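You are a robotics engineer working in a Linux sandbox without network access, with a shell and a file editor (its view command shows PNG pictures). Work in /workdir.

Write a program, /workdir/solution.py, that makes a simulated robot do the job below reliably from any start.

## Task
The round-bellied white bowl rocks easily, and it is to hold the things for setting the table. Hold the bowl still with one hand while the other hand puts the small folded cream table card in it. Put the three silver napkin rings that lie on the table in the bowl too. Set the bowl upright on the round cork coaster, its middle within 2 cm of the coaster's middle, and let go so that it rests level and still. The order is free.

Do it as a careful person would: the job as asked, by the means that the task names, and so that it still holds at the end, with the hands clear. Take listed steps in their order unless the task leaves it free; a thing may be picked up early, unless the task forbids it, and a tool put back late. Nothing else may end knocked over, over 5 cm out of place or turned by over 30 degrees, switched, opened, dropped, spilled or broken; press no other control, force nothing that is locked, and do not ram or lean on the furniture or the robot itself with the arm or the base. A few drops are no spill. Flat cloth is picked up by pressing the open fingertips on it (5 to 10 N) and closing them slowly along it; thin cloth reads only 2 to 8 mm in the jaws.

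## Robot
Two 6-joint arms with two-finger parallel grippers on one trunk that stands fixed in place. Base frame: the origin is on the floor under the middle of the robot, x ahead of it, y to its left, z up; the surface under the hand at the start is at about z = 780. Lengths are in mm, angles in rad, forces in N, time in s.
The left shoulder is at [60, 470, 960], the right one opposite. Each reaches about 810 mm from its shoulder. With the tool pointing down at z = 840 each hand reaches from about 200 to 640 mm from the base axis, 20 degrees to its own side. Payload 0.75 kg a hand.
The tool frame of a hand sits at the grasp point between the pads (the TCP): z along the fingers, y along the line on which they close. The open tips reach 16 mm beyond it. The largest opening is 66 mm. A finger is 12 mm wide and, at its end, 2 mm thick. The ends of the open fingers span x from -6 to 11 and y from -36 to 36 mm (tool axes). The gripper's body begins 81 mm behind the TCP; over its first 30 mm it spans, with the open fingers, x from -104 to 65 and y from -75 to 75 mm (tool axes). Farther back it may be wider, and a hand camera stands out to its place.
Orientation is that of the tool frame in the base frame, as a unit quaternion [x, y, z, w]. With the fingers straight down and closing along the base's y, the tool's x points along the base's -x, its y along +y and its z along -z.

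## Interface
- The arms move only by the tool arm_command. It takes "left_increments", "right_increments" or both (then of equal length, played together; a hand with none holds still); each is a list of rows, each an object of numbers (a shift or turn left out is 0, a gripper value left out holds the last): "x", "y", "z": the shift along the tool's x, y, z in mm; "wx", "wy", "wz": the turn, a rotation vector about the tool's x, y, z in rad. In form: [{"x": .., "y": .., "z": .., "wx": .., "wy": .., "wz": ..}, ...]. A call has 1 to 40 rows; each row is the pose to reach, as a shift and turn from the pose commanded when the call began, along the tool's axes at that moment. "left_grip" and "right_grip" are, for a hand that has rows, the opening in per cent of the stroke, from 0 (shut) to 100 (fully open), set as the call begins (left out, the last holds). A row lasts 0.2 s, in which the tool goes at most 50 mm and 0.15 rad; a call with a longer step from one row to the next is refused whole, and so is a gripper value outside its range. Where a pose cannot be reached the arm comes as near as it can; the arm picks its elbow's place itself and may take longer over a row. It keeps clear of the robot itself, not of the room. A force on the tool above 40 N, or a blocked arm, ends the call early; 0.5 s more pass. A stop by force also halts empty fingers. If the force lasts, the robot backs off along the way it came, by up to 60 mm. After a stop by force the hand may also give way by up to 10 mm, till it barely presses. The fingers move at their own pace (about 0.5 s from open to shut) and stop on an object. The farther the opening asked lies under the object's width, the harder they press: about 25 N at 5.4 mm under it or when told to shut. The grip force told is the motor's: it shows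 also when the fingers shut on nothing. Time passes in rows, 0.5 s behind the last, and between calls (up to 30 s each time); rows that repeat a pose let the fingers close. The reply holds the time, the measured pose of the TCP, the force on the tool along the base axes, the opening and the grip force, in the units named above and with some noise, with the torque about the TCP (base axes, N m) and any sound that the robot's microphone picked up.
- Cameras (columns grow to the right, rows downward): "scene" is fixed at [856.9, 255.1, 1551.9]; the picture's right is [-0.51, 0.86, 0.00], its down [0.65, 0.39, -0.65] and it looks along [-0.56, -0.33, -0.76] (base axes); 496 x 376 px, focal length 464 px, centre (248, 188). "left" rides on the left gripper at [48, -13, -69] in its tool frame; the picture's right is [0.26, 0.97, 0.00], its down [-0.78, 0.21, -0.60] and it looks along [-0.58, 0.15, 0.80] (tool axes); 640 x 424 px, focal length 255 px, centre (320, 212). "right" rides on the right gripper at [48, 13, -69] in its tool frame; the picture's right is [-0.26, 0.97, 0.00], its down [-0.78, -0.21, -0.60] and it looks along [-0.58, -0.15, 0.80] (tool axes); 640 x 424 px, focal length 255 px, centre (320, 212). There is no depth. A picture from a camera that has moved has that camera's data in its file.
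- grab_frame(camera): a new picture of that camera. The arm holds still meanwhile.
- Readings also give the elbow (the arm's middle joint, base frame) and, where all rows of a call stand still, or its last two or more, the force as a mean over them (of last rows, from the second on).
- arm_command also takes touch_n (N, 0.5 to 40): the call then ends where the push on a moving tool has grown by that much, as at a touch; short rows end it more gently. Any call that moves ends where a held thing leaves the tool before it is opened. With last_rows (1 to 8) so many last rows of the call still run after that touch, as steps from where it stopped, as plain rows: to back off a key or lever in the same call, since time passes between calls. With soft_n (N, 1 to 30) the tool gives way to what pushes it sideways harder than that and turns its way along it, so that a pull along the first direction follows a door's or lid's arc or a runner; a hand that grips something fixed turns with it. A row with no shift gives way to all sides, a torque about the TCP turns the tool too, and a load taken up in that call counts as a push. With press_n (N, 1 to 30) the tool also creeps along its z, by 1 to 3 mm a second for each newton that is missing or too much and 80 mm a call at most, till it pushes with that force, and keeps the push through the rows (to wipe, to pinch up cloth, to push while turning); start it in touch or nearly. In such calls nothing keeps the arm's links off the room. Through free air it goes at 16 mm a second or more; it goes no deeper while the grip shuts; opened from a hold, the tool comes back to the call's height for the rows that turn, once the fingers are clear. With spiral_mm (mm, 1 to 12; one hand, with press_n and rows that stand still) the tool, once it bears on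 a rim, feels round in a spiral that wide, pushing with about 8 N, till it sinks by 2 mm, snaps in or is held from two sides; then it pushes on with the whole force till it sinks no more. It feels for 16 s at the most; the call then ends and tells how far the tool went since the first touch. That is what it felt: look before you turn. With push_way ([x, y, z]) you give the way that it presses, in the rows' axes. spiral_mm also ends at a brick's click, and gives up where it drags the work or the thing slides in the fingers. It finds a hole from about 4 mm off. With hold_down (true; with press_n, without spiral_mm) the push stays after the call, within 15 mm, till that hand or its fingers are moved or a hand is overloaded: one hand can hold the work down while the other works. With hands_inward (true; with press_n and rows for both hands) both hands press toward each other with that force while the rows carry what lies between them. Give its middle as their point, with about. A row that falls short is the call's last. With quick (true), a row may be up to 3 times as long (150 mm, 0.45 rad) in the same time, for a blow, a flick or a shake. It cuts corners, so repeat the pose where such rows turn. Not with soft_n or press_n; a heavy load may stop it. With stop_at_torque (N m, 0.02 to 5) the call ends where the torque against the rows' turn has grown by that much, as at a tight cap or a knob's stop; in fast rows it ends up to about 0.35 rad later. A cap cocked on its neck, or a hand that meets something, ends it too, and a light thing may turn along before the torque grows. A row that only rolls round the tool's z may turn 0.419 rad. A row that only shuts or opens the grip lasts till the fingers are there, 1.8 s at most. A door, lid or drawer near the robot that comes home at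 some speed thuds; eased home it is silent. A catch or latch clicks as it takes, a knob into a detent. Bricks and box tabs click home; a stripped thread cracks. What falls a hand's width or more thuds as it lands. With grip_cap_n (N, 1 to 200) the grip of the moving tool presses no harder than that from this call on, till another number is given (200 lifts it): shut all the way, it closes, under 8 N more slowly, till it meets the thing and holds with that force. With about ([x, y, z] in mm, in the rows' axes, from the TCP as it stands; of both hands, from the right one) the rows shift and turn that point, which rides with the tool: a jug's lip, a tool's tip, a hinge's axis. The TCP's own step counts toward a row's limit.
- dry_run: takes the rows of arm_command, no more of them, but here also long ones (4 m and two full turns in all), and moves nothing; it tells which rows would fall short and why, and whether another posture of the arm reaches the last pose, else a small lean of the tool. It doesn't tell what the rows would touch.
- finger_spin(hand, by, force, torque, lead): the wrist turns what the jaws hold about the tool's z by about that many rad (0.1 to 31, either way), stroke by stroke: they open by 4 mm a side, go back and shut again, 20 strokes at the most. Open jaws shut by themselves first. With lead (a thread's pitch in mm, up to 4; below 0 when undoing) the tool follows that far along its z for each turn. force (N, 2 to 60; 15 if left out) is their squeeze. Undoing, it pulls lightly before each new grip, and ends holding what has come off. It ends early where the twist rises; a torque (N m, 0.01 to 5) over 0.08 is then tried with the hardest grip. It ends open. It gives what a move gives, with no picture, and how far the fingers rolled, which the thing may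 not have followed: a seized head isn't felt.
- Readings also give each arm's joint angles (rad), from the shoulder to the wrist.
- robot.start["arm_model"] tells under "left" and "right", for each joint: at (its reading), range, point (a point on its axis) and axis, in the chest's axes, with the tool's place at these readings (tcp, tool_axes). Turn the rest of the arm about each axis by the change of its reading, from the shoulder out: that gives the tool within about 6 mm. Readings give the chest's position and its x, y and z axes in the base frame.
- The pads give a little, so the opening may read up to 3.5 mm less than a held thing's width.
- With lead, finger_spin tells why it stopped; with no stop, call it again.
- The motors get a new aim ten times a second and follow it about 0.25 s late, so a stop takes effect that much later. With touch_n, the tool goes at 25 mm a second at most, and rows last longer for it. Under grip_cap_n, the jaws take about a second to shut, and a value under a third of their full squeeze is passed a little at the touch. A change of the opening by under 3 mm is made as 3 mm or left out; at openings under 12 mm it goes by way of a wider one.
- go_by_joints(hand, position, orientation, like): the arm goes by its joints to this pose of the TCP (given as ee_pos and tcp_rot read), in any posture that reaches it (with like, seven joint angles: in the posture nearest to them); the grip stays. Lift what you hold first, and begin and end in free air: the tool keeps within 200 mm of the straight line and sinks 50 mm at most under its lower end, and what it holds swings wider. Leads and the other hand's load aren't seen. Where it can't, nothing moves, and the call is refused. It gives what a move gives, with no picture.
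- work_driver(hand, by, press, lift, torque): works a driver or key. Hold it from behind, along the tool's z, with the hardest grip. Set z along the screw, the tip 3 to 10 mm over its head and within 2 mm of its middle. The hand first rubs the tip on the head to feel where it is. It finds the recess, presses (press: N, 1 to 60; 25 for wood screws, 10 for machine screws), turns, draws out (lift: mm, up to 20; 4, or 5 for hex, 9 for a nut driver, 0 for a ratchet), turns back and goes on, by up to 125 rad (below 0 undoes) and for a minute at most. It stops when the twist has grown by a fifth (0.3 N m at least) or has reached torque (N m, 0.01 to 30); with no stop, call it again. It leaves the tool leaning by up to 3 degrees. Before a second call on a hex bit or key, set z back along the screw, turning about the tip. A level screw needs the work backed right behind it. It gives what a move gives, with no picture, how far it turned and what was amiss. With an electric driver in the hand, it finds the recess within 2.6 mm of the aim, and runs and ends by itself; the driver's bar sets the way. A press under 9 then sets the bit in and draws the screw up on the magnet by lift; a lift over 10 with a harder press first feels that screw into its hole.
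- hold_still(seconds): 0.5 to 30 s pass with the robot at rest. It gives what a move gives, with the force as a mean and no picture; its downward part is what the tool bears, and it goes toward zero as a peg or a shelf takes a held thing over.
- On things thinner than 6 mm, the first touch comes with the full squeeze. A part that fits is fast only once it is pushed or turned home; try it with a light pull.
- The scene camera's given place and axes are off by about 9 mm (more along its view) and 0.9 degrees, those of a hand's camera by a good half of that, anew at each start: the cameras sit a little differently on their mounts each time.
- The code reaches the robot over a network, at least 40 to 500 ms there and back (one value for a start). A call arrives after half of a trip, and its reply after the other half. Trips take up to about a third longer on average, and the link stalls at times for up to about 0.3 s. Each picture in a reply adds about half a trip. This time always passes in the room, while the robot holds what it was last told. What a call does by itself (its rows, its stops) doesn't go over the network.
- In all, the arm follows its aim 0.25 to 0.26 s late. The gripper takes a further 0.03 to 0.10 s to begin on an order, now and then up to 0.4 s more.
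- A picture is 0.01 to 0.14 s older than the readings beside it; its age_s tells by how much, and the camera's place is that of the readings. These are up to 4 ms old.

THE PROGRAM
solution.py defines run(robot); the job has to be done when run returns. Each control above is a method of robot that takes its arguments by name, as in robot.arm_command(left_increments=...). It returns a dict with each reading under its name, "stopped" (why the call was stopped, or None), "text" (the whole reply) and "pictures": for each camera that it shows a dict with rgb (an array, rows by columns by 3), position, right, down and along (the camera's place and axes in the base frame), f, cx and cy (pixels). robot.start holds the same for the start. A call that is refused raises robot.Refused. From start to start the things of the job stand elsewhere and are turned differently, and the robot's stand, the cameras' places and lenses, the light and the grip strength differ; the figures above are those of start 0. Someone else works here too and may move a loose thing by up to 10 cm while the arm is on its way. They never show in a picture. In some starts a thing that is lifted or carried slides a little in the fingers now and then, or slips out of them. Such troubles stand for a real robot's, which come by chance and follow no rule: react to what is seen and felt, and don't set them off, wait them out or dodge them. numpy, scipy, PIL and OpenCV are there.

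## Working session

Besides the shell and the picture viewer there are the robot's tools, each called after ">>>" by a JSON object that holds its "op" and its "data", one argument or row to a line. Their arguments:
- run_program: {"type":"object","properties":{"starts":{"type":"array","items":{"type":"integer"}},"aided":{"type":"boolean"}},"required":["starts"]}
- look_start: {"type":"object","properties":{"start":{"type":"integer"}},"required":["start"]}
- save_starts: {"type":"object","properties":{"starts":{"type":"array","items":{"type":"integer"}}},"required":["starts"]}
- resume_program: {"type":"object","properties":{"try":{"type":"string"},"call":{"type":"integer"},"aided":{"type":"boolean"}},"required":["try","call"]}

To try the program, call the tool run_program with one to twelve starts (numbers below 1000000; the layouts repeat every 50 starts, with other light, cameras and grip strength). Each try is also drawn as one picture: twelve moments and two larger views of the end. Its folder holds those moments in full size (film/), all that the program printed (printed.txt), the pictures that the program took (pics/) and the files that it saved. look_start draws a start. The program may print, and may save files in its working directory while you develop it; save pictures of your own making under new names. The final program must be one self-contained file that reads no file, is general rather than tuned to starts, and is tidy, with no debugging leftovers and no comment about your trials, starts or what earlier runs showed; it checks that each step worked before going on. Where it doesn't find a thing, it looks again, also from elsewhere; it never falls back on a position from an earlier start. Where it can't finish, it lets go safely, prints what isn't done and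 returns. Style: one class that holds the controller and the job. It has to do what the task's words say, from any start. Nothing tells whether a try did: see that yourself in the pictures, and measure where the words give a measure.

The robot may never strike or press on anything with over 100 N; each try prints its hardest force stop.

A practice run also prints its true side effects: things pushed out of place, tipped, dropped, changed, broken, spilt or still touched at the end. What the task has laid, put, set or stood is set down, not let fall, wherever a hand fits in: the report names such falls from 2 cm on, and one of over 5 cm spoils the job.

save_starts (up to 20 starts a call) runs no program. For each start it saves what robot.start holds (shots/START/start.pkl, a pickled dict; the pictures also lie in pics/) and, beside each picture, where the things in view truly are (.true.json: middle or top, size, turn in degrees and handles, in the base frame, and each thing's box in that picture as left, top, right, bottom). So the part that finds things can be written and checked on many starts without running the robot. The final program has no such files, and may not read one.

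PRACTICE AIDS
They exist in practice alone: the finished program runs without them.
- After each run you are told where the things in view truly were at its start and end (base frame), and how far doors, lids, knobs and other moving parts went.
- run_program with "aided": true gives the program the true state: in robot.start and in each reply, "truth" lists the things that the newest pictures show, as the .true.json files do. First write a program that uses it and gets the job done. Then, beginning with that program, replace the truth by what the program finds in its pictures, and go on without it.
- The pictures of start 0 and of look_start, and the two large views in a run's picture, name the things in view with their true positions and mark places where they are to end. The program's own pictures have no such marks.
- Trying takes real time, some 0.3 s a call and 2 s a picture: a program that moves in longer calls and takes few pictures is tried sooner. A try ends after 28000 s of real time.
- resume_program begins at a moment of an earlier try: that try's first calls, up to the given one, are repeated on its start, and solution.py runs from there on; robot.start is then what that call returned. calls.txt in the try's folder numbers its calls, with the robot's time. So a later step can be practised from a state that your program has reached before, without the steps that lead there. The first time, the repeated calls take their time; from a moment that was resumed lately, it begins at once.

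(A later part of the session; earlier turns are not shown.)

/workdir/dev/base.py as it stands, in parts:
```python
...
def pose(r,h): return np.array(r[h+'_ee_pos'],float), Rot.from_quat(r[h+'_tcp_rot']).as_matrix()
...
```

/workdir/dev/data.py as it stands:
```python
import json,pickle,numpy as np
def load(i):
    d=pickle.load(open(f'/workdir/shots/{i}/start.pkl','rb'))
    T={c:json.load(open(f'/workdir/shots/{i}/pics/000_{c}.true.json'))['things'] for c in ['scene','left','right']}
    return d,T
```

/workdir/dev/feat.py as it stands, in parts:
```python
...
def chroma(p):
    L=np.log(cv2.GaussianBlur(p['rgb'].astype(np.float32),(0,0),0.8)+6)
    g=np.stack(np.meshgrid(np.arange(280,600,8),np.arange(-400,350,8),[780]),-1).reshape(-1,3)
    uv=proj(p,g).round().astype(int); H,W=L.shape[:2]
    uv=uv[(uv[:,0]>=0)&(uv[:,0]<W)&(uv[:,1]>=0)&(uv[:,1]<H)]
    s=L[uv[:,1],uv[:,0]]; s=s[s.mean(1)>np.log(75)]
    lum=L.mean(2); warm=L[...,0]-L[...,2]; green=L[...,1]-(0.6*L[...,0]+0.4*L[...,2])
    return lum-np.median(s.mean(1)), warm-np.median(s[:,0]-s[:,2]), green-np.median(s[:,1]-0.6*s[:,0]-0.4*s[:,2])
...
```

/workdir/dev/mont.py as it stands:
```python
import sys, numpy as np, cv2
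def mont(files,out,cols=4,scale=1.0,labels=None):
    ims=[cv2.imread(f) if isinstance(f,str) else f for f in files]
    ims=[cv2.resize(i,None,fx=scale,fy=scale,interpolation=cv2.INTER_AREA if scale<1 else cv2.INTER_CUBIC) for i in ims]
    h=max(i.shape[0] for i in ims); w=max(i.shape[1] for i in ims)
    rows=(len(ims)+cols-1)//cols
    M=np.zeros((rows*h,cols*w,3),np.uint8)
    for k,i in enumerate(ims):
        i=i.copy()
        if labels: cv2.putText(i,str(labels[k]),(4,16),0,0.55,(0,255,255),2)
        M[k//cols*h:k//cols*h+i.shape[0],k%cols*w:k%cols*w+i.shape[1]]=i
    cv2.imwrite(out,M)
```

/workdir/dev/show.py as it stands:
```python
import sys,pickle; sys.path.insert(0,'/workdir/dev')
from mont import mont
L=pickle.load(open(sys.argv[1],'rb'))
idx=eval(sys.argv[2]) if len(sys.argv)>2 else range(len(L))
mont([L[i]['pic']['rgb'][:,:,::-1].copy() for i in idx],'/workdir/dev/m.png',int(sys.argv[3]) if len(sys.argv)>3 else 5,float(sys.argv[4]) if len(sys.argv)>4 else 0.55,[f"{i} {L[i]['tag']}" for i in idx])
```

View /workdir/dev/m.png

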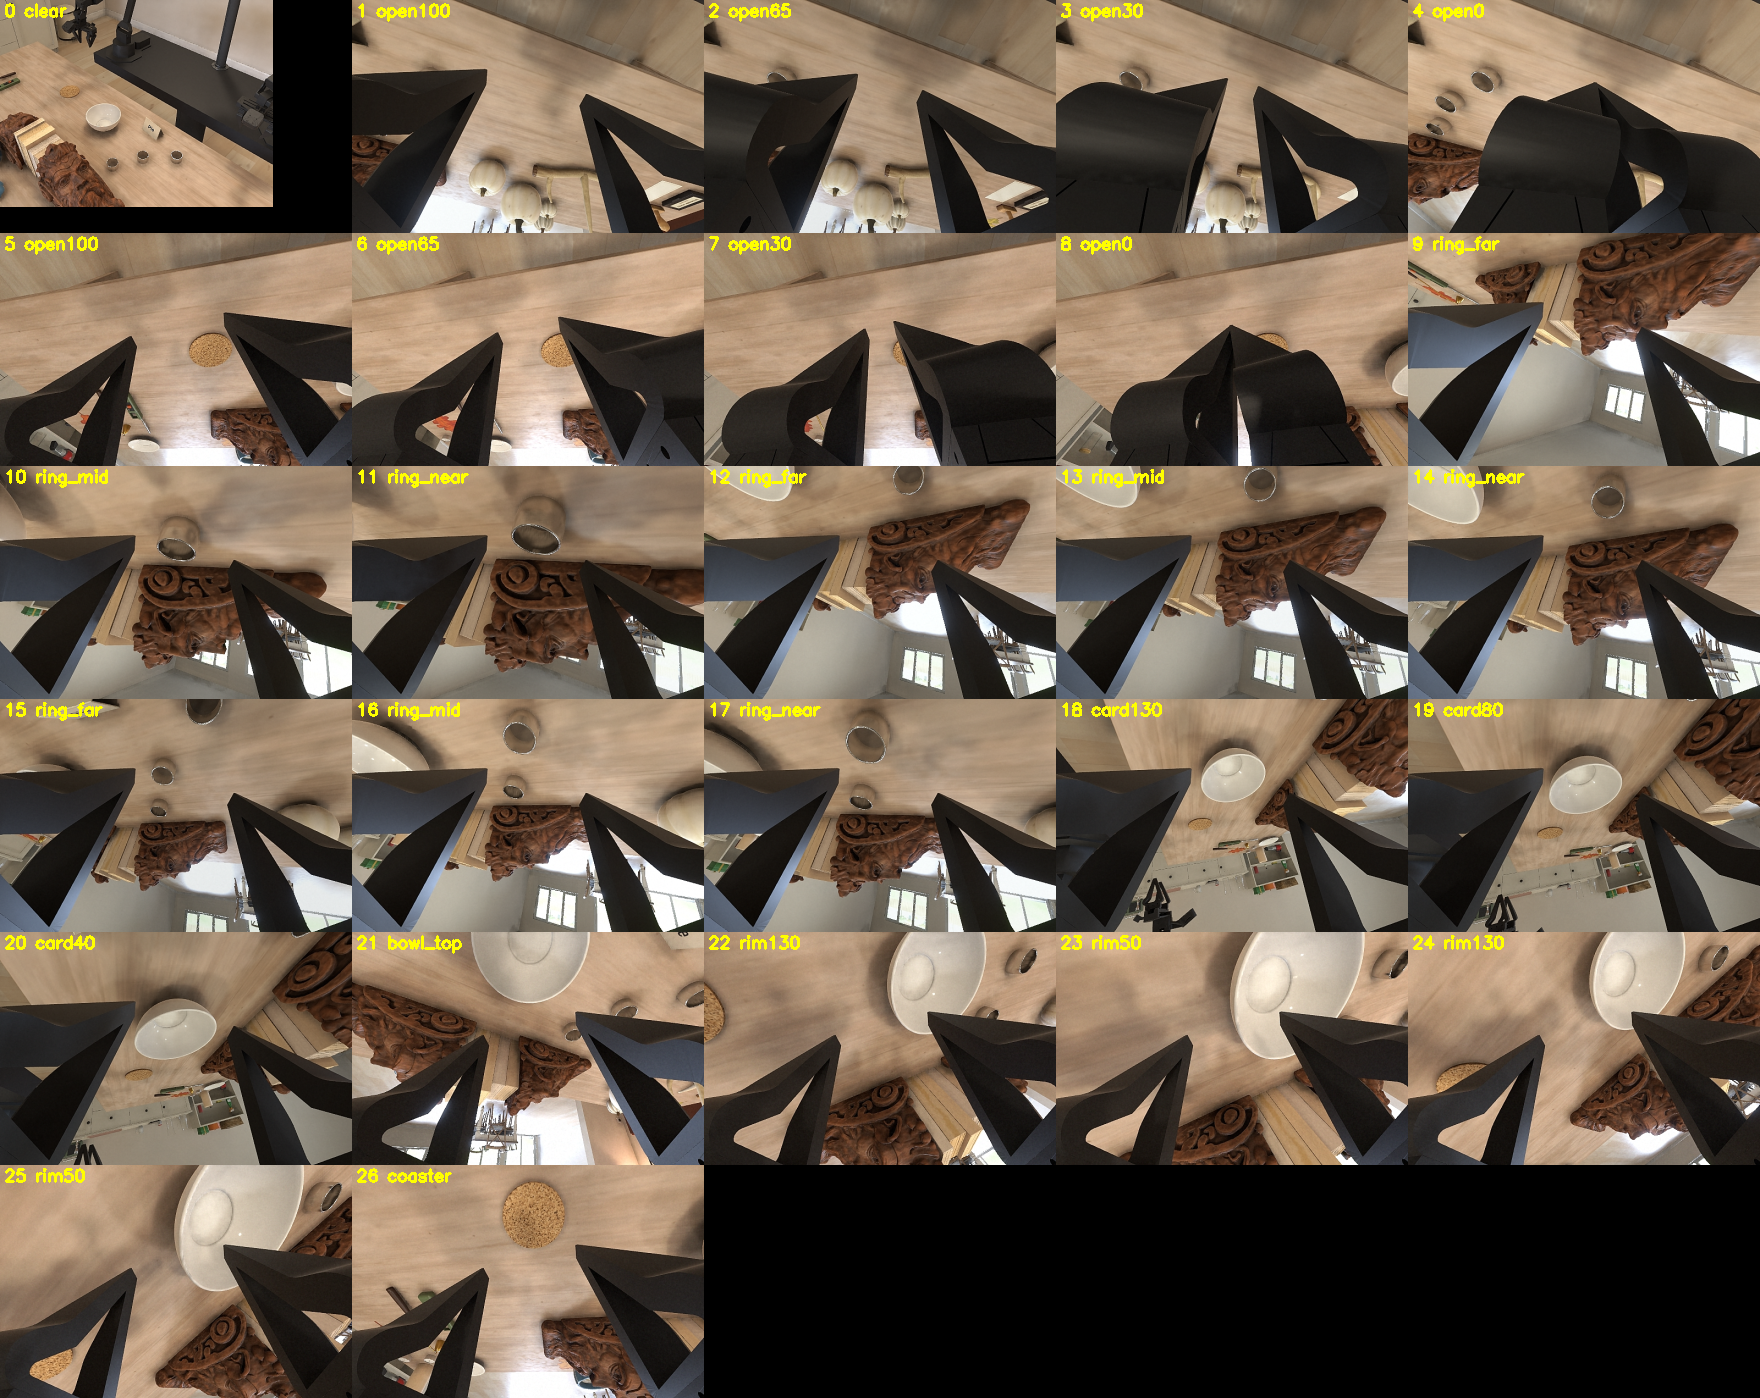

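```bash
cd /workdir; python3 -c "
import sys,pickle; sys.path.insert(0,'dev')
from base import *
np.set_printoptions(precision=1,suppress=True,linewidth=200)
for s in [24,1]:
  L=pickle.load(open(f'runs/004_start{s}/log.pkl','rb'))
  for i,e in enumerate(L):
    h=e['cam']
    if h=='scene' or 'open' in e['tag'] and s==1: continue
    p,R=pose(e['r'],h); pc,Rc=e['cmd'][h]
    print(s,i,e['tag'],p,p-pc,np.degrees(Rot.from_matrix(R@Rc.T).as_rotvec()),e['r'][h+'_contact_force'],e['r'][h+'_opening'],[l for l in e['r']['text'].split('\n') if not l.startswith(('left_','right_','clock','chest')) and 'allow' not in l])
  pic=L[1]['pic'];p,R=pose(L[1]['r'],'left')
  print(R.T@(pic['position']-p), (R.T@np.array([pic['right'],pic['down'],pic['along']]).T).T*1000)
"; cat runs/004_start24/printed.txt
```

```text
24 1 open100 [296.3 399.2 977.9] [-3.7 -0.8 -2.1] [-0.2  0.7  0.1] [7.6, -2.8, 1.1] 66.0 []
24 2 open65 [296.1 398.7 977.5] [-3.9 -1.3 -2.5] [-0.5  0.6  0.2] [9.9, -4.0, 2.4] 43.0 []
24 3 open30 [296.5 398.9 977.4] [-3.5 -1.1 -2.6] [-0.7  0.5  0.2] [9.9, -4.1, 2.5] 19.9 []
24 4 open0 [296.2 399.5 977.4] [-3.8 -0.5 -2.6] [-0.7  0.6  0.2] [4.7, -2.7, -2.4] 0.0 []
24 5 open100 [ 298.3 -498.4  980.4] [-1.7  1.6  0.4] [ 0.9  0.1 -0.1] [1.3, 0.8, 1.6] 66.0 []
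24 6 open65 [ 298.3 -498.4  980.2] [-1.7  1.6  0.2] [ 0.9  0.1 -0.1] [2.0, 0.1, 3.2] 43.0 []
24 7 open30 [ 298.2 -498.4  980.1] [-1.8  1.6  0.1] [ 0.9  0.1 -0.1] [0.3, 0.4, -0.4] 19.9 []
24 8 open0 [ 298.2 -498.4  980.1] [-1.8  1.6  0.1] [ 0.9  0.1 -0.1] [1.0, -0.2, 0.7] 0.0 []
24 9 ring_far [608.4  60.6 981.7] [-0.5  0.1  3.4] [-0.2  0.1  0.2] [-6.1, 4.2, 0.5] 65.7 []
24 10 ring_mid [575.1  85.6 844.6] [ -5.5   4.  -22.2] [1.3 2.4 0.1] [0.2, 1.0, -4.8] 65.7 []
24 11 ring_near [599.5  67.4 836.9] [ 0.1 -0.2  2.4] [-0.2  0.4  0.1] [-18.3, 14.1, 1.6] 65.7 []
24 12 ring_far [579.2  76.8 953.1] [ 62.2 -30.2 -30.9] [-13.4 -16.9   1.2] [16.9, -11.5, -1.0] 65.7 ['left hand out of reach, approached as far as the arm can: row 3 (row 3: the arm is stretched; short by 16.0 mm and 0.105 rad)']
24 13 ring_mid [588.   68.6 957.5] [ 71.  -38.4  73.5] [-15.5 -19.8   1.1] [-0.2, 0.4, 4.4] 65.7 ['left hand out of reach, approached as far as the arm can: row 2 (row 2: the arm is stretched; short by 33.0 mm and 0.0 rad)']
24 14 ring_near [589.   67.8 939.5] [ 72.  -39.2  95.5] [-14.8 -18.9   1. ] [-8.0, 6.8, 0.7] 65.7 ['left hand out of reach, approached as far as the arm can: row 1 (row 1: the arm is stretched; short by 10.0 mm and 0.0 rad)']
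24 15 ring_far [454.6 187.  994.5] [ 28.6 -14.   10.5] [-13.7 -17.2   1.1] [1.4, -3.5, -5.3] 65.7 []
24 16 ring_mid [489.1 163.8 923.2] [ 63.1 -37.2  39.2] [-14.9 -19.1   1.4] [-11.8, 8.2, -0.3] 65.7 []
24 17 ring_near [503.4 154.3 886. ] [ 77.4 -46.7  42. ] [-15.  -18.9   1.5] [-11.4, 8.9, 0.7] 65.7 []
24 18 card130 [ 417.6   19.9 1016.5] [ 40.6 -16.1  58.5] [-14.7 -19.3   1.5] [-11.9, 16.5, -6.8] 65.7 []
24 19 card80 [431.4   6.5 972. ] [ 54.4 -29.5  64. ] [-14.6 -19.1   1.2] [-9.0, 11.3, -1.2] 65.7 []
24 20 card40 [445.9  -2.3 934.6] [ 68.9 -38.3  66.6] [-14.5 -19.1   1.2] [-12.1, 15.7, -0.8] 65.7 []
24 21 bowl_top [ 497.9 -144.  1006.2] [-0.1 -2.   2.2] [ 0.   0.4 -0.6] [-20.2, -14.8, -7.4] 65.8 []
24 22 rim130 [ 500.  -266.9  945.4] [  2.    2.  -12.4] [-0.   1.5  0.3] [18.1, 5.0, -1.1] 65.8 []
24 23 rim50 [ 499.9 -235.   891.4] [1.9 0.1 6.1] [ 0.7 -0.4 -0.2] [5.2, 0.4, 5.7] 65.8 []
24 24 rim130 [ 435.1 -253.4  950.7] [ 0.6 -1.5 -7.1] [-0.2  1.1  0.2] [16.7, 5.9, 0.3] 65.8 []
24 25 rim50 [ 451.3 -224.6  890.5] [-0.1 -1.9  5.2] [ 0.5 -0.1 -0. ] [-2.3, -1.6, 4.0] 65.8 []
24 26 coaster [ 454.1 -454.9  955.5] [-3.9  1.1 -0.5] [ 1.1  0.2 -0.1] [-15.8, -0.1, -3.7] 65.8 []
[ 47.8 -12.4 -70.4] [[ 257.7  966.2    2.5]
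 [-774.7  208.2 -597. ]
 [-577.3  151.8  802.3]]
1 9 ring_far [453.2  75.3 989.5] [ 2.2 -1.7  5.5] [-0.8 -0.7  0.4] [-6.1, 5.2, -0.6] 65.5 []
1 10 ring_mid [453.8  75.1 890.8] [ 2.8 -1.9  6.8] [-0.4 -0.3  0.4] [4.0, -2.9, 6.0] 65.5 []
1 11 ring_near [453.2  75.2 850.3] [ 2.2 -1.8  6.3] [-0.4 -0.3  0.4] [0.3, 0.3, 5.0] 65.5 []
1 12 ring_far [456.3 278.4 973.5] [  1.3  -0.6 -10.5] [ 0.4  1.6 -0.2] [16.5, -8.9, 2.6] 65.5 []
1 13 ring_mid [456.5 278.5 889.5] [ 1.5 -0.5  5.5] [-0.4 -0.4  0. ] [3.0, -1.2, 6.2] 65.5 []
1 14 ring_near [457.2 277.6 850. ] [ 2.2 -1.4  6. ] [-0.4 -0.4  0. ] [2.7, 0.0, 5.2] 65.5 []
1 15 ring_far [458.1 209.9 986.5] [-0.9  1.9  2.5] [-0.4 -0.2  0.3] [-15.5, 10.7, -5.4] 65.5 []
1 16 ring_mid [459.4 207.6 891.1] [ 0.4 -0.4  7.1] [-0.5 -0.3  0. ] [2.8, -1.0, 5.4] 65.5 []
1 17 ring_near [460.  206.7 849.7] [ 1.  -1.3  5.7] [-0.5 -0.5 -0.1] [3.8, -0.9, 5.3] 65.5 []
1 18 card130 [350.8 100.4 955.1] [-0.2  2.4 -2.9] [ 0.6  0.4 -0.3] [-5.1, 6.5, -2.9] 65.5 []
1 19 card80 [351.9  97.3 915.2] [ 0.9 -0.7  7.2] [-0.4 -0.3 -0.3] [1.9, -2.1, 5.8] 65.5 []
1 20 card40 [352.3  96.2 875. ] [ 1.3 -1.8  7. ] [-0.4 -0.3 -0.3] [3.4, -0.6, 5.7] 65.5 []
1 21 bowl_top [ 517.  -104.1 1006.7] [-1.  -1.1  2.7] [ 0.4  0.3 -0.5] [-26.0, -21.1, -10.5] 65.8 []
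1 22 rim130 [ 518.2 -229.6  941.6] [  0.2   0.3 -16.2] [-0.   1.7  0.3] [21.0, 6.8, -0.6] 65.8 []
1 23 rim50 [ 519.7 -195.5  889.9] [1.7 0.6 4.6] [ 0.7 -0.2 -0. ] [3.3, 1.2, 5.9] 65.8 []
1 24 rim130 [ 455.6 -212.   948.1] [ 1.1  0.9 -9.7] [0.  1.6 0.1] [18.8, 7.8, -0.4] 65.8 []
1 25 rim50 [ 468.8 -184.4  886.8] [-2.6 -0.7  1.5] [ 0.5  0.5 -0.2] [-14.1, -9.2, 1.0] 65.8 []
1 26 coaster [ 528.  -352.9  955.8] [-2.   1.1 -0.2] [ 0.8  0.3 -0.4] [-21.5, -5.4, -5.4] 65.8 []
[ 48.1 -12.7 -70. ] [[ 255.   966.9    1. ]
 [-775.3  205.1 -597.3]
 [-577.8  151.6  802. ]]
```

```bash
cd /workdir; cat > dev/fing.py <<'E'
import sys,pickle,glob; sys.path.insert(0,'/workdir/dev')
from base import *
from data import load
import cv2
np.set_printoptions(precision=2,suppress=True,linewidth=200)
def mount(pic,r,h):
    p,R=pose(r,h); return R.T@(pic['position']-p), R.T@np.array([pic['right'],pic['down'],pic['along']]).T
if __name__=='__main__':
  for h in ['left','right']:
    M=[mount(d['pictures'][h],d,h) for d,_ in map(load,range(40))]
    P=np.array([m[0] for m in M]); A=np.array([m[1] for m in M])
    print(P.mean(0),P.std(0)); print(np.round(A.mean(0),4).tolist(),A.std(0).max())
  ims=[]
  L=pickle.load(open('runs/004_start1/log.pkl','rb'))
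  for i in [1,2,3]:
    g=L[i]['pic']['rgb'][120:260,200:460,::-1]
    ims.append((255*(g/255.)**0.5).astype(np.uint8))
  from mont import mont
  mont(ims,'dev/m.png',1,3.5)
E
python3 dev/fing.py
```

```text
[ 47.9  -12.6  -70.03] [0.35 0.31 0.22]
[[0.2558, -0.7758, -0.5768], [0.9667, 0.2051, 0.1528], [-0.0002, -0.5967, 0.8025]] 0.0012864098255631604
[ 47.67  12.67 -69.62] [0.56 0.45 0.44]
[[-0.2565, -0.7756, -0.5768], [0.9665, -0.2057, -0.1533], [0.0002, -0.5968, 0.8024]] 0.0013775771512495396
```

View /workdir/dev/m.png

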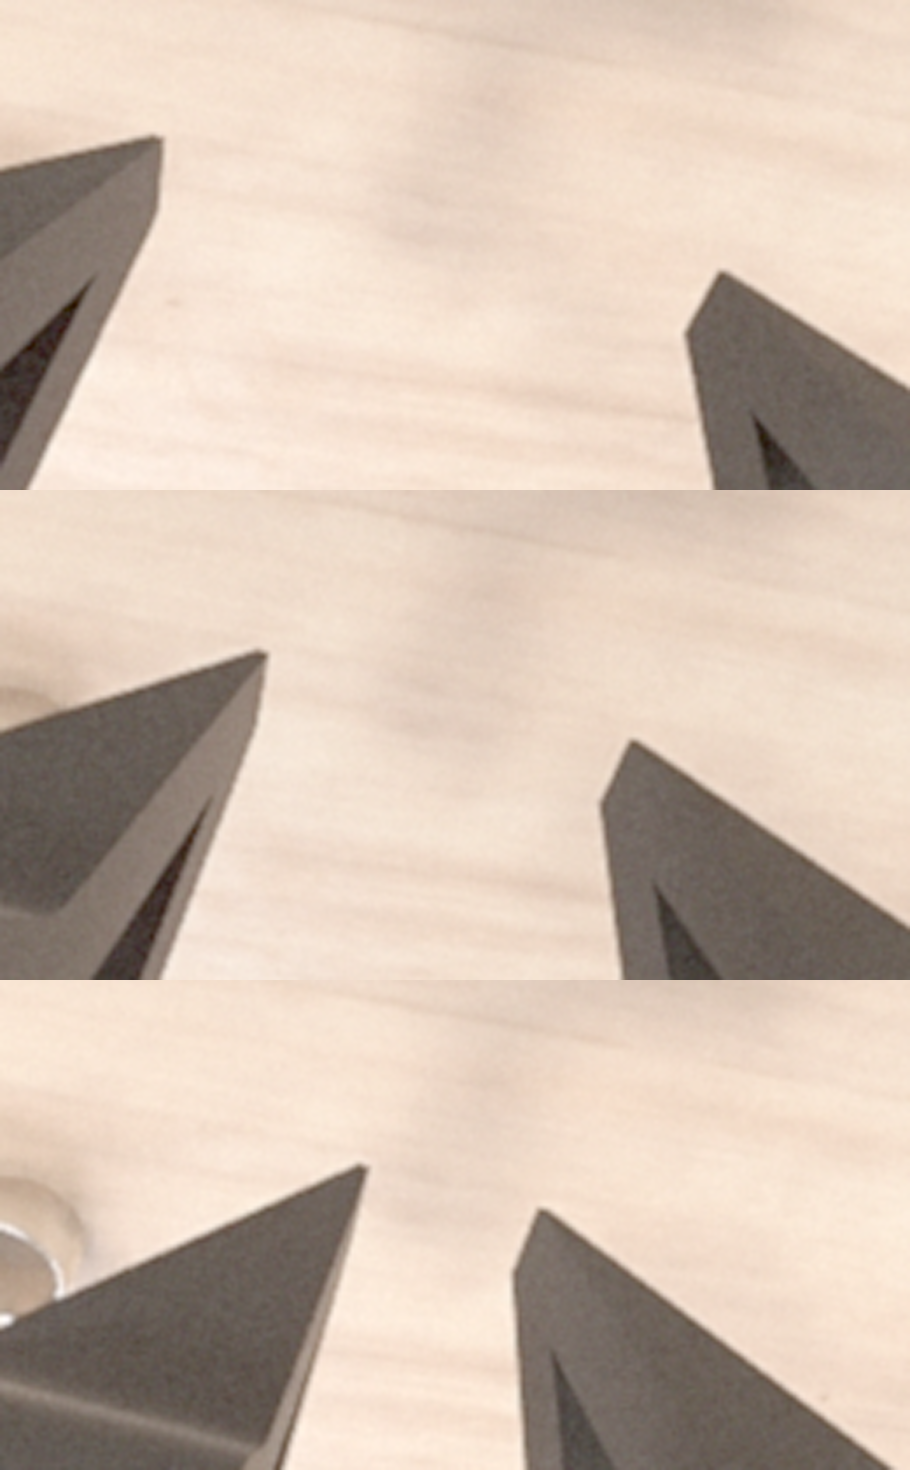

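```bash
cd /workdir; cat > dev/fingfit.py <<'E'
import sys,pickle,glob; sys.path.insert(0,'/workdir/dev')
from fing import *
from scipy.ndimage import map_coordinates
from scipy.optimize import least_squares
from scipy.sparse import lil_matrix
C0={'left':np.array([47.9,-12.6,-70.]),'right':np.array([47.9,12.6,-70.])}
A0={'left':np.array([[0.2562,-0.7757,-0.5768],[0.9666,0.2054,0.153],[0,-0.5968,0.8024]])}
A0['right']=np.diag([1,-1,1])@A0['left']@np.diag([-1,1,1])
def pr(h,m,X):
    A=Rot.from_rotvec(m[3:]).as_matrix()@A0[h]
    d=(X-C0[h]-m[:3])@A
    return d[...,:2]/d[...,2:]*255.3+[320,212]
# model: xn,xf,ztip,y0,thick,near dx,near dy,far dx,far dy
def segs(q,o):
    xn,xf,zt,y0,t,ax,ay,bx,by=q; S=[]
    for s in(-1,1):
        y=o/2+y0
        n=np.array([xn,s*(y+t),zt]); 
        S.append((n+np.array([ax,s*ay,-1])*3,n+np.array([ax,s*ay,-1])*30))
        a=np.array([xn,s*y,zt]); f=np.array([xf,s*y,zt])
        S.append((a+(f-a)*.3,a+(f-a)*.75))
        S.append((f+np.array([bx,s*by,-1])*3,f+np.array([bx,s*by,-1])*30))
    return np.array(S)
def edges(g,h,m,q,o,rng):
    S=segs(q,o); out=[]
    for k,(a,b) in enumerate(S):
        n=4 if k%3==1 else 12
        uv=pr(h,m,a+(b-a)*np.linspace(0,1,n)[:,None]); t=uv[-1]-uv[0]; t/=np.linalg.norm(t); nr=np.array([t[1],-t[0]])
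        inside=pr(h,m,S[k//3*3:k//3*3+3].reshape(-1,3).mean(0))
        if (inside-uv.mean(0))@nr>0: nr=-nr
        s=np.arange(-rng,rng+.01,.25); P=uv[:,None]+s[:,None]*nr
        v=map_coordinates(g,[P[...,1],P[...,0]],order=1,mode='nearest')
        d=v[:,4:]-v[:,:-4]; j=d.argmax(1)
        for i in range(n):
            if d[i,j[i]]>15 and 0<j[i]<d.shape[1]-1: out.append((k,*P[i,j[i]+2]))
    return np.array(out)
def res(h,m,q,o,E):
    S=pr(h,m,segs(q,o)); k=E[:,0].astype(int); t=S[k,1]-S[k,0]; t/=np.linalg.norm(t,axis=1)[:,None]
    d=E[:,1:]-S[k,0]; return d[:,0]*t[:,1]-d[:,1]*t[:,0]
D=[];n=0
for i in range(40):
    d,_=load(i)
    for h in C0:
        D.append((n,h,d['pictures'][h]['rgb'],d[h+'_opening']))
        for f in glob.glob(f'runs/004_start{i}/log.pkl'):
            for e in pickle.load(open(f,'rb')):
                if e['cam']==h and e['tag'] in('open100','open65'): D.append((n,h,e['pic']['rgb'],e['r'][h+'_opening']))
        n+=1
D=[(a,h,cv2.GaussianBlur(im[...,0].astype(np.float32),(0,0),.7),o) for a,h,im,o in D]
def bp(uv,y):
    r=A0['left']@np.array([(uv[0]-320)/255.3,(uv[1]-212)/255.3,1]); return C0['left']+r*(y-C0['left'][1])/r[1]
print(bp((238,140),-33),bp((238,163),-33),bp((403,181),33),bp((393,201),33))
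q=np.array([8,-4,16,0,2,.3,.3,-.2,0]); M=np.zeros((n,6))
for it,rng in enumerate([28,20,12,6,4,3]):
    E=[edges(g,h,M[a],q,o,rng) for a,h,g,o in D]
    def f(x):
        Mx=x[9:].reshape(-1,6)
        return np.concatenate([res(h,Mx[a],x[:9],o,e) for (a,h,g,o),e in zip(D,E)]+[(Mx/[3,3,3,.005,.005,.005]*.4).ravel(),Mx.mean(0)/[.4,.4,.4,.0006,.0006,.0006]*.4])
    x=np.r_[q,M.ravel()]; N=len(f(x)); Sp=lil_matrix((N,len(x)),dtype=int); r=0
    for (a,h,g,o),e in zip(D,E): Sp[r:r+len(e),:9]=1; Sp[r:r+len(e),9+6*a:15+6*a]=1; r+=len(e)
    for j in range(6*n): Sp[r+j,9+j]=1
    s=least_squares(lambda x:f(x)[:-6],x,jac_sparsity=Sp[:-6],loss='soft_l1',f_scale=.7,x_scale='jac',max_nfev=40)
    q=s.x[:9]; M=s.x[9:].reshape(-1,6); print(rng,q,np.median(abs(s.fun[:r])),np.mean(abs(s.fun[:r])>1.5),M.mean(0)*[1,1,1,57,57,57],M.std(0)*[1,1,1,57,57,57])
print(np.round(q,3).tolist()); pickle.dump((q,M),open('dev/fingfit.pkl','wb'))
E
time python3 dev/fingfit.py
```

```text
[  6.2  -33.    21.94] [ -4.96 -33.    25.01] [ 6.73 33.   20.19] [-3.08 33.   19.79]
28 [ 8.17 -1.91 16.2   0.21  1.43  0.21  0.42 -0.35  0.09] 0.18636472048346486 0.03349788434414669 [-0.42 -0.19  0.31 -0.02  0.09  0.04] [3.9  2.7  4.58 0.28 0.27 0.37]
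20 [ 8.05 -1.74 15.96  0.12  2.16  0.21  0.41 -0.35  0.09] 0.16161104601376763 0.007951598962834918 [-0.23 -0.26  0.24 -0.04 -0.01  0.03] [3.91 2.81 4.6  0.27 0.27 0.33]
12 [ 8.15 -1.6  15.84  0.11  2.23  0.21  0.42 -0.35  0.09] 0.1913234686095464 0.004840940525587829 [-0.13 -0.28  0.2  -0.04 -0.01  0.03] [3.92 2.82 4.66 0.26 0.29 0.33]
6 [ 8.3  -1.45 15.85  0.11  2.23  0.21  0.42 -0.35  0.09] 0.21084010829258304 0.0017325017325017325 [ 0.03 -0.31  0.19 -0.05 -0.01  0.02] [3.92 2.84 4.66 0.25 0.28 0.32]
4 [ 8.34 -1.41 15.84  0.11  2.21  0.21  0.42 -0.35  0.09] 0.22290939736852167 0.0008661008141347653 [ 0.06 -0.31  0.19 -0.05 -0.01  0.02] [3.92 2.86 4.66 0.25 0.28 0.32]
3 [ 8.34 -1.41 15.84  0.11  2.2   0.21  0.42 -0.35  0.09] 0.22071435361554936 0.00017325017325017325 [ 0.06 -0.3   0.19 -0.04 -0.01  0.02] [3.92 2.84 4.66 0.24 0.28 0.32]
[8.342, -1.413, 15.841, 0.109, 2.2, 0.208, 0.419, -0.349, 0.094]
real	0m23.129s
user	0m22.275s
sys	0m0.334s
```

```bash
cd /workdir
python3 -c "
import sys,pickle; sys.path.insert(0,'dev')
from feat import *
ims=[]
for s,i in [(1,11),(17,14),(6,11),(4,17),(0,14),(17,19),(1,19),(6,20),(4,20),(0,20)]:
    L=pickle.load(open(f'runs/004_start{s}/log.pkl','rb')); p=L[i]['pic']
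    l,w,g=chroma(p)
    f=lambda a,s: cv2.cvtColor(np.clip(128+a*s,0,255).astype(np.uint8),cv2.COLOR_GRAY2BGR)
    ims+=[a[0:270,180:460] for a in [p['rgb'][:,:,::-1].copy(),f(w,350),f(g,1300)]]
mont(ims,'dev/m.png',6,1.05)
"
```

```text
(no output)
```

View /workdir/dev/m.png

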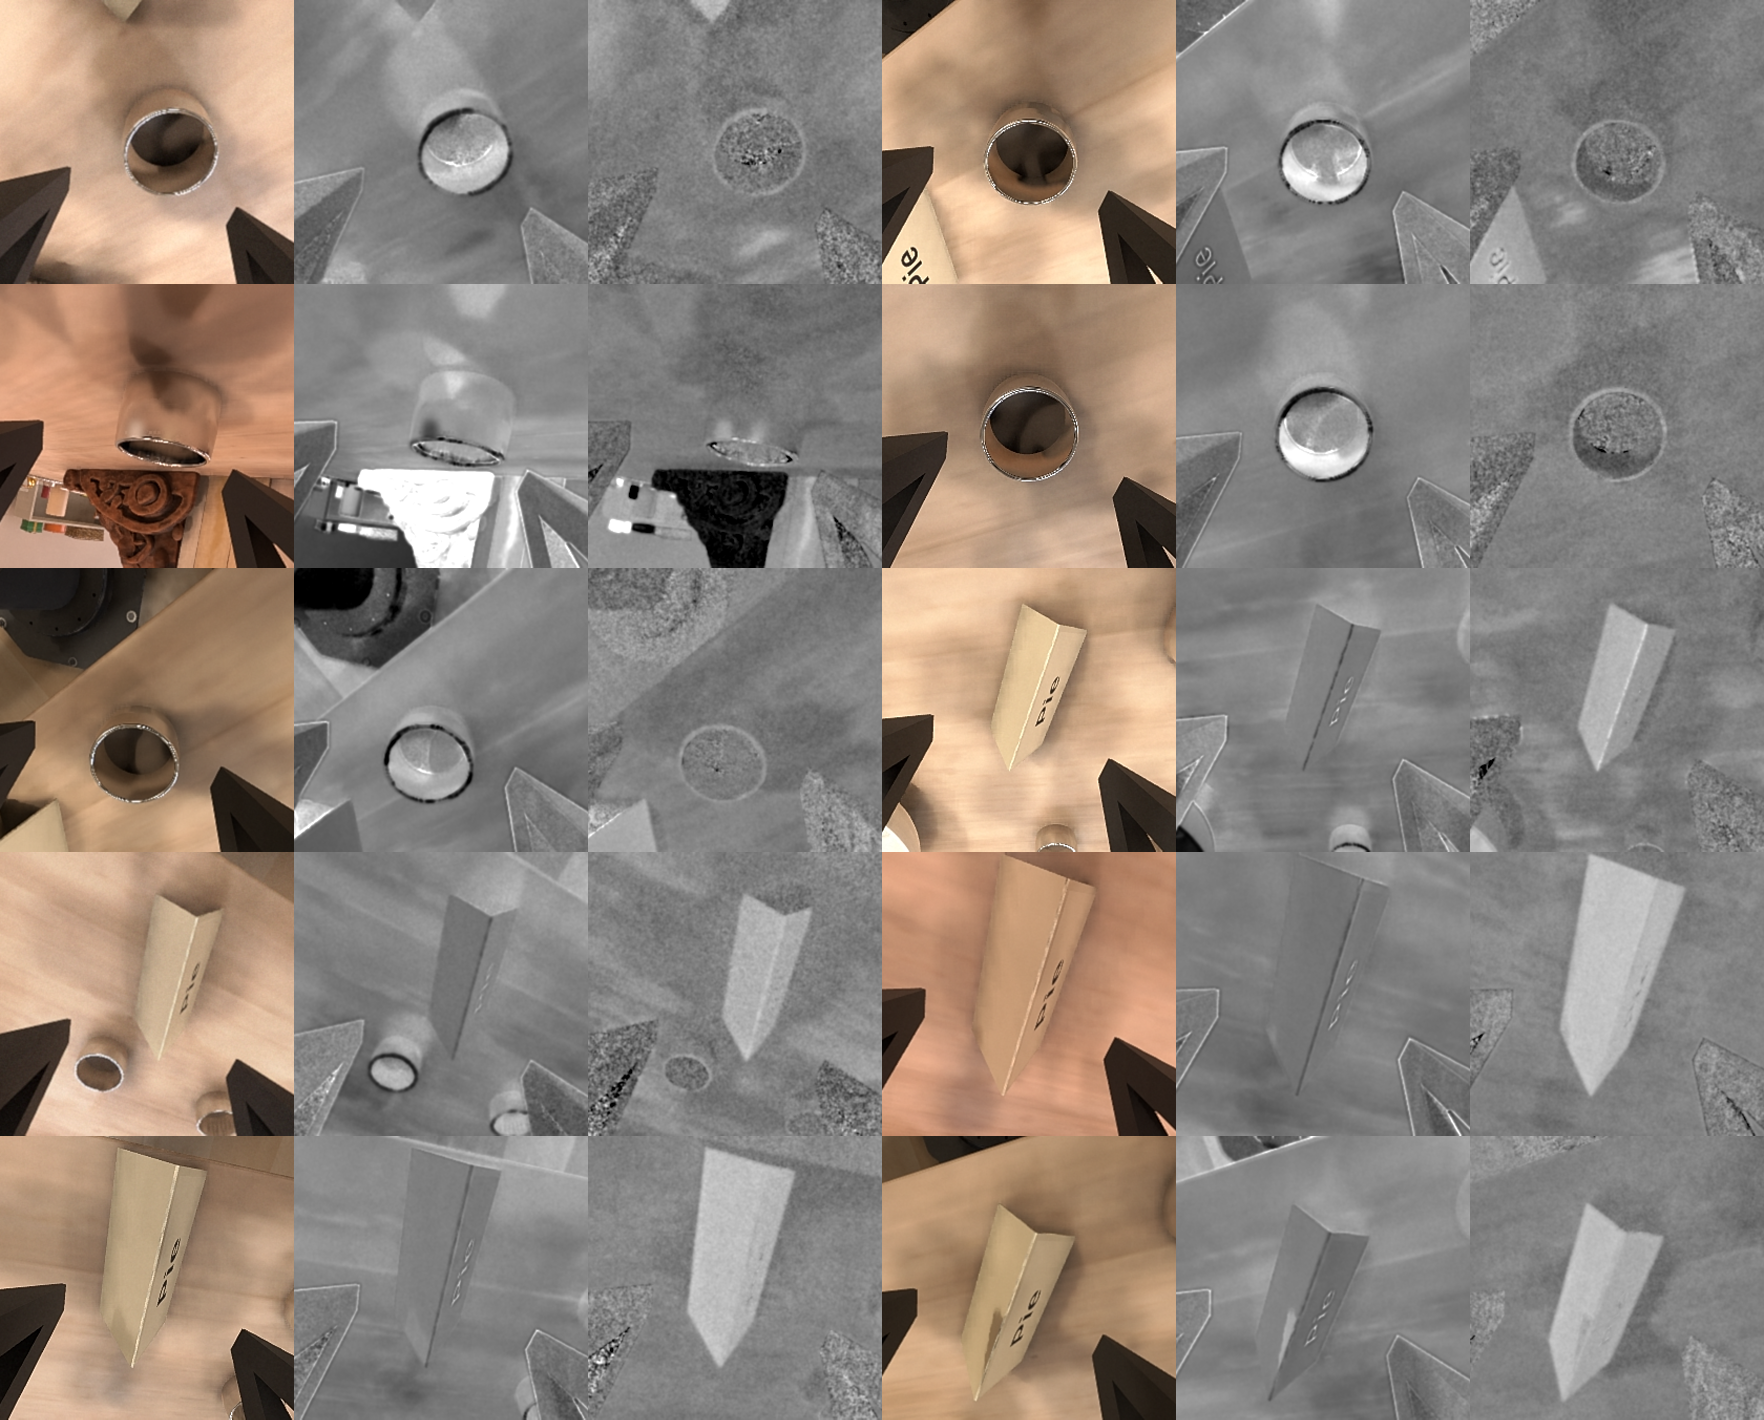

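```bash
cd /workdir; cat > dev/v0.py <<'E'
import sys,pickle,glob; sys.path.insert(0,'/workdir/dev')
from base import *
import cv2
from types import SimpleNamespace as NS
from scipy.ndimage import map_coordinates
np.set_printoptions(precision=1,suppress=True,linewidth=200)
def rot(w): return cv2.Rodrigues(np.asarray(w,float))[0]
def mkview(pic,tool=None,mount=np.zeros(6)):
    v=NS(f=pic['f'],c=np.array([pic['cx'],pic['cy']]),pos=np.array(pic['position'],float),A=np.array([pic['right'],pic['down'],pic['along']]).T)
    if tool is not None:
        p,R=tool; v.pos=v.pos+R@mount[:3]; v.A=R@rot(mount[3:])@R.T@v.A
    v.rgb=pic['rgb']; L=np.log(cv2.GaussianBlur(pic['rgb'].astype(np.float32),(0,0),0.7)+10)
    v.lum=L.mean(2); v.warm=L[...,0]-L[...,2]; v.green=L[...,1]-.6*L[...,0]-.4*L[...,2]
    return v
def proj(v,X):
    d=(X-v.pos)@v.A; return d[...,:2]/np.maximum(d[...,2:],1)*v.f+v.c
def samp(im,uv): return map_coordinates(im,[uv[...,1],uv[...,0]],order=1,mode='constant',cval=np.nan)
def circle(r,n=72):
    a=np.arange(n)*2*np.pi/n; return np.c_[r*np.cos(a),r*np.sin(a),0*a],np.c_[-np.sin(a),np.cos(a),0*a]
def fit(v,P,T,c,R,resp,sig,ranges,off=0,thr=0):
    c0,R0=c.copy(),R.copy(); x=np.zeros(6)
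    f=lambda x,P: proj(v,P@(rot(x[3:])@R0).T+c0+x[:3])
    for rng in ranges:
        uv=f(x,P); t=f(x,P+.5*T)-uv; t/=np.linalg.norm(t,axis=1)[:,None]+1e-9; n=np.c_[-t[:,1],t[:,0]]
        s=np.arange(-rng,rng+.01,.5); sc=v.f/((P@R0.T+c0-v.pos)@v.A[:,2])
        r=np.nan_to_num(resp(v,uv[:,None]+s[:,None]*n[:,None],n[:,None],sc[:,None]),nan=-1)
        j=r.argmax(1); ok=(r.max(1)>thr)&(j>0)&(j<len(s)-1); tgt=uv+(s[j]-off*sc)[:,None]*n
        for k in range(3):
            u=f(x,P); e=((tgt-u)*n).sum(1)
            J=np.stack([((f(x+d,P)-u)*n).sum(1)/d.sum() for d in np.diag([.1]*3+[.001]*3)],1)
            w=ok/(1+(e/max(.8,rng/4))**2)**2
            x=x+np.linalg.solve(J.T@(J*w[:,None])+np.diag(1/sig**2),J.T@(w*e)-x/sig**2)
    return c0+x[:3],rot(x[3:])@R0,np.mean(ok&(abs(e)<1.2)),f(x,P)
def ring_resp(v,uv,n,sc):
    d=np.maximum(2.,1.7*sc)[...,None]*n
    return np.minimum(samp(v.warm,uv+d),samp(v.warm,uv-d))-(2*samp(v.warm,uv)+samp(v.warm,uv+d*.3)+samp(v.warm,uv-d*.3))/4
def bowl_resp(v,uv,n,sc):
    o=samp(v.warm,uv+1.5*n)-samp(v.warm,uv-1.5*n)
    return o*(samp(v.lum,uv-2*n)>4.3)*(samp(v.lum,uv+3*n)>3.9)
def search(v,P,T,c,resp,rad,step,dzs=(-12,-6,0,6,12)):
    best=[]
    g=np.arange(-rad,rad+.1,step); G=np.stack(np.meshgrid(g,g,dzs),-1).reshape(-1,3)
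    X=c+G[:,None]+P; uv=proj(v,X); t=proj(v,X+.5*T)-uv; t/=np.linalg.norm(t,axis=2)[...,None]; n=np.stack([-t[...,1],t[...,0]],-1)
    sc=v.f/((X-v.pos)@v.A[:,2])
    r=np.clip(np.nan_to_num(resp(v,uv,n,sc)),0,.1).mean(1)
    return c+G[r.argmax()]
_,MOUNTS=pickle.load(open('/workdir/dev/fingfit.pkl','rb'))
if __name__=='__main__':
  for s in [0,1,4,6,17,24]:
    L=pickle.load(open(f'runs/004_start{s}/log.pkl','rb'))
    for i,e in enumerate(L):
        h=e['cam']
        if e['tag'] not in('ring_near','ring_mid','rim50','rim130','bowl'): continue
        p,R=pose(e['r'],h); v=mkview(e['pic'],(p,R),MOUNTS[2*s+(h=='right')])
        ring='ring' in e['tag']
        cs=[np.array(t['centre'])+[0,0,14 if ring else 33] for t in e['truth'] if t['name']==('napkin ring' if ring else 'cereal bowl')]
        if not cs: continue
        c=min(cs,key=lambda c:np.linalg.norm(c-p))
        if np.linalg.norm(p-e['cmd'][h][0])>25: continue
        P,T=circle(21 if ring else 74.5); resp=ring_resp if ring else bowl_resp
        c1=search(v,P[::3],T[::3],c,resp,24,1.5)
        c2,R2,q,uv=fit(v,P,T,c1,np.eye(3),resp,np.array([20,20,20,.1,.1,.001]),[8,6,4,3,2],thr=.02)
        w=np.cross(R2[:,2],[0,0,1]); tcp=c+rot(w)@(p-c2)
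        print(s,i,h[0],e['tag'].ljust(9),f'q{q:.2f}','tilt',np.degrees(w[:2]),'true-read tcp',tcp-p,'raw',c-c2)
E
python3 dev/v0.py
```

```text
0 11 l ring_near q0.90 tilt [-3.7  4. ] true-read tcp [2.5 6.7 0.4] raw [-0.4  4.   0.6]
0 13 l ring_mid  q1.00 tilt [-1.9  2.5] true-read tcp [-3.7  6.6 -0. ] raw [-7.4  3.7 -0.5]
0 14 l ring_near q1.00 tilt [-0.8  3.1] true-read tcp [0.1 6.4 0.6] raw [-2.3  5.8  0.1]
0 16 l ring_mid  q0.92 tilt [-3.2  1. ] true-read tcp [-2.8  2.2 -1.6] raw [-4.2 -2.3 -1.5]
0 17 l ring_near q0.94 tilt [-3.3  2.6] true-read tcp [ 1.   3.7 -0.2] raw [-0.9  1.3 -0.2]
0 22 r rim130    q0.57 tilt [-3.6  2.3] true-read tcp [ 8.1  1.2 -2.4] raw [  4.4  -4.5 -10.1]
0 23 r rim50     q0.53 tilt [-3.5  2.6] true-read tcp [ 4.5  0.5 -2. ] raw [ 2.6 -2.  -7.6]
0 24 r rim130    q0.56 tilt [-1.9  2. ] true-read tcp [ 8.  -3.4 -2.7] raw [ 4.6 -6.6 -8.6]
0 25 r rim50     q0.38 tilt [-0.7  3.5] true-read tcp [ 8.2 -3.3 -4.3] raw [ 6.  -3.7 -7.8]
1 10 l ring_mid  q0.94 tilt [ 0.7 -6.3] true-read tcp [ -4.8 -11.1  -1.5] raw [  4.1 -10.1  -1.6]
1 11 l ring_near q0.89 tilt [ 1.7 -5.5] true-read tcp [ -2.8 -11.4  -1.1] raw [  1.2 -10.1  -0.9]
1 13 l ring_mid  q0.89 tilt [-0.3 -7.6] true-read tcp [-4.  -3.9 -1.4] raw [ 6.5 -4.2 -1.8]
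1 14 l ring_near q0.92 tilt [ 0.8 -6.4] true-read tcp [-0.8 -6.3 -1.2] raw [ 3.7 -5.7 -1.5]
1 16 l ring_mid  q0.86 tilt [ 0.5 -6.7] true-read tcp [-3.6 -7.9 -1.1] raw [ 6.  -7.1 -1.2]
1 17 l ring_near q0.99 tilt [ 1.4 -6.3] true-read tcp [-1.2 -8.8 -1.4] raw [ 3.2 -7.8 -1.3]
1 22 r rim130    q0.61 tilt [ 3.3 -2.5] true-read tcp [2.9 0.1 3.8] raw [ 7.4  5.9 10.7]
1 23 r rim50     q0.54 tilt [ 3.  -2.4] true-read tcp [ 4.5 -1.5  3.5] raw [6.6 1.  7.9]
1 24 r rim130    q0.65 tilt [ 2.7 -1.5] true-read tcp [ 3.3 -0.5  4.4] raw [ 6.1  4.5 10.8]
1 25 r rim50     q0.56 tilt [ 2.6 -1.5] true-read tcp [ 4.6 -3.5  3.2] raw [ 5.9 -1.5  8.1]
4 10 l ring_mid  q0.68 tilt [ 3.  -1.8] true-read tcp [  1.5 -10.   -8.5] raw [  2.3  -8.5 -11.9]
4 11 l ring_near q0.71 tilt [ 3.  -1.6] true-read tcp [ 0.7 -8.9 -7.4] raw [  1.3  -7.8 -10.9]
4 13 l ring_mid  q1.00 tilt [ 3.6 -3.2] true-read tcp [-0.7  1.9 -3.6] raw [ 3.8  6.9 -3.8]
4 14 l ring_near q0.99 tilt [ 3.2 -2.1] true-read tcp [ 1.3  2.3 -2.8] raw [ 2.7  4.5 -2.9]
4 16 l ring_mid  q0.94 tilt [ 3.1 -2.4] true-read tcp [-0.5  1.9 -3.6] raw [ 2.8  6.2 -3.7]
4 17 l ring_near q0.93 tilt [ 3.2 -1.3] true-read tcp [ 0.9  1.6 -2.5] raw [ 1.8  3.9 -2.6]
4 22 r rim130    q0.62 tilt [3.8 1.4] true-read tcp [ 1.8 -1.4  6.1] raw [-1.   5.8 14.2]
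4 23 r rim50     q0.53 tilt [3.8 1.7] true-read tcp [ 4.4 -2.6  4.6] raw [ 2.9  0.8 11. ]
4 24 r rim130    q0.56 tilt [3.3 2.6] true-read tcp [ 4.2 -4.   0.7] raw [-0.7  2.1  4.3]
4 25 r rim50     q0.33 tilt [-0.1  0.2] true-read tcp [ 8.7 -2.9 -5.4] raw [ 8.6 -3.  -5.7]
6 10 l ring_mid  q0.81 tilt [ 0.7 -0.6] true-read tcp [-14.2  -7.    4.4] raw [-13.8  -6.6   4.4]
6 11 l ring_near q0.67 tilt [-0.9 -0.2] true-read tcp [-18.   -6.    4.8] raw [-17.9  -6.4   5.3]
6 13 l ring_mid  q0.99 tilt [-0.1 -4. ] true-read tcp [-0.8  0.6 -1.8] raw [ 4.9  0.4 -2. ]
6 14 l ring_near q0.88 tilt [-0.1 -3.3] true-read tcp [-0.1 -1.1 -0.9] raw [ 2.4 -1.1 -1. ]
6 16 l ring_mid  q0.93 tilt [ 0.8 -3.7] true-read tcp [-1.1  0.4 -1.5] raw [ 4.2  1.6 -1.6]
6 17 l ring_near q0.85 tilt [ 1.8 -1.9] true-read tcp [ 0.4 -1.8 -0.9] raw [ 1.9 -0.5 -0.8]
6 22 r rim130    q0.62 tilt [-2. -2.] true-read tcp [-8.6  0.9 -5.3] raw [-5.1 -2.6 -9.5]
6 23 r rim50     q0.40 tilt [-0.9 -0.7] true-read tcp [-2.7  2.3 -8.6] raw [ -2.3   1.7 -10. ]
6 24 r rim130    q0.54 tilt [-0.4 -1.3] true-read tcp [ 0.4  2.6 -8.4] raw [ 2.7  1.9 -7.8]
6 25 r rim50     q0.44 tilt [-0.6 -1. ] true-read tcp [-1.   3.6 -5. ] raw [-0.4  3.2 -5. ]
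17 10 l ring_mid  q0.96 tilt [-1.4 -0.9] true-read tcp [-2.  -1.6 -0.3] raw [-0.9 -3.2 -0.1]
17 11 l ring_near q0.90 tilt [0.5 1.4] true-read tcp [ 0.3 -2.7  0.6] raw [-0.8 -2.3  0.5]
17 13 l ring_mid  q0.97 tilt [-1.3 -0.9] true-read tcp [-4.8 -2.2 -1.3] raw [-3.5 -4.  -1.2]
17 14 l ring_near q0.93 tilt [0.1 0.9] true-read tcp [-1.8 -2.2 -0.1] raw [-2.5 -2.1 -0.2]
17 16 l ring_mid  q0.94 tilt [-0.4 -1.7] true-read tcp [-3.4 -3.2 -1.4] raw [-1.  -3.8 -1.2]
17 17 l ring_near q0.88 tilt [-1.1 -1.2] true-read tcp [-1.3 -1.  -0.7] raw [-0.4 -1.8 -0.6]
17 21 l bowl      q0.76 tilt [-1.9  2.7] true-read tcp [3.4 0.6 2.1] raw [-1.7 -3.   2.4]
17 23 r rim130    q0.60 tilt [-1.2 -1.1] true-read tcp [ 0.2  1.3 -5. ] raw [ 2.  -0.7 -7.7]
17 24 r rim50     q0.54 tilt [-1.1 -1.1] true-read tcp [-0.9  1.7 -3.9] raw [-0.1  0.9 -5.8]
17 25 r rim130    q0.60 tilt [-0.3 -0.6] true-read tcp [ 1.3  2.2 -1.7] raw [ 2.4  1.5 -1.6]
17 26 r rim50     q0.54 tilt [-0.1 -0.7] true-read tcp [-0.5  3.  -1.1] raw [-0.   3.  -0.7]
24 10 l ring_mid  q0.99 tilt [-5.9  1.2] true-read tcp [ 0.4  5.3 10.9] raw [-0.6  0.3 13.8]
24 11 l ring_near q0.92 tilt [-6.5  0.5] true-read tcp [0.1 3.6 9.5] raw [-0.2 -0.8 11.4]
24 22 r rim130    q0.62 tilt [-3.5 -2.4] true-read tcp [-14.1   2.1  -8.4] raw [-10.5  -3.2 -15.7]
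24 23 r rim50     q0.58 tilt [-3.4 -2.2] true-read tcp [-11.7   2.1  -7.9] raw [-10.4   0.  -13. ]
24 24 r rim130    q0.44 tilt [-2.5 -1.2] true-read tcp [ -6.5   6.3 -10.1] raw [ -4.5   2.3 -13.3]
24 25 r rim50     q0.44 tilt [-2.7 -0. ] true-read tcp [-2.9  7.8 -6.5] raw [ -2.9   6.2 -10. ]
```

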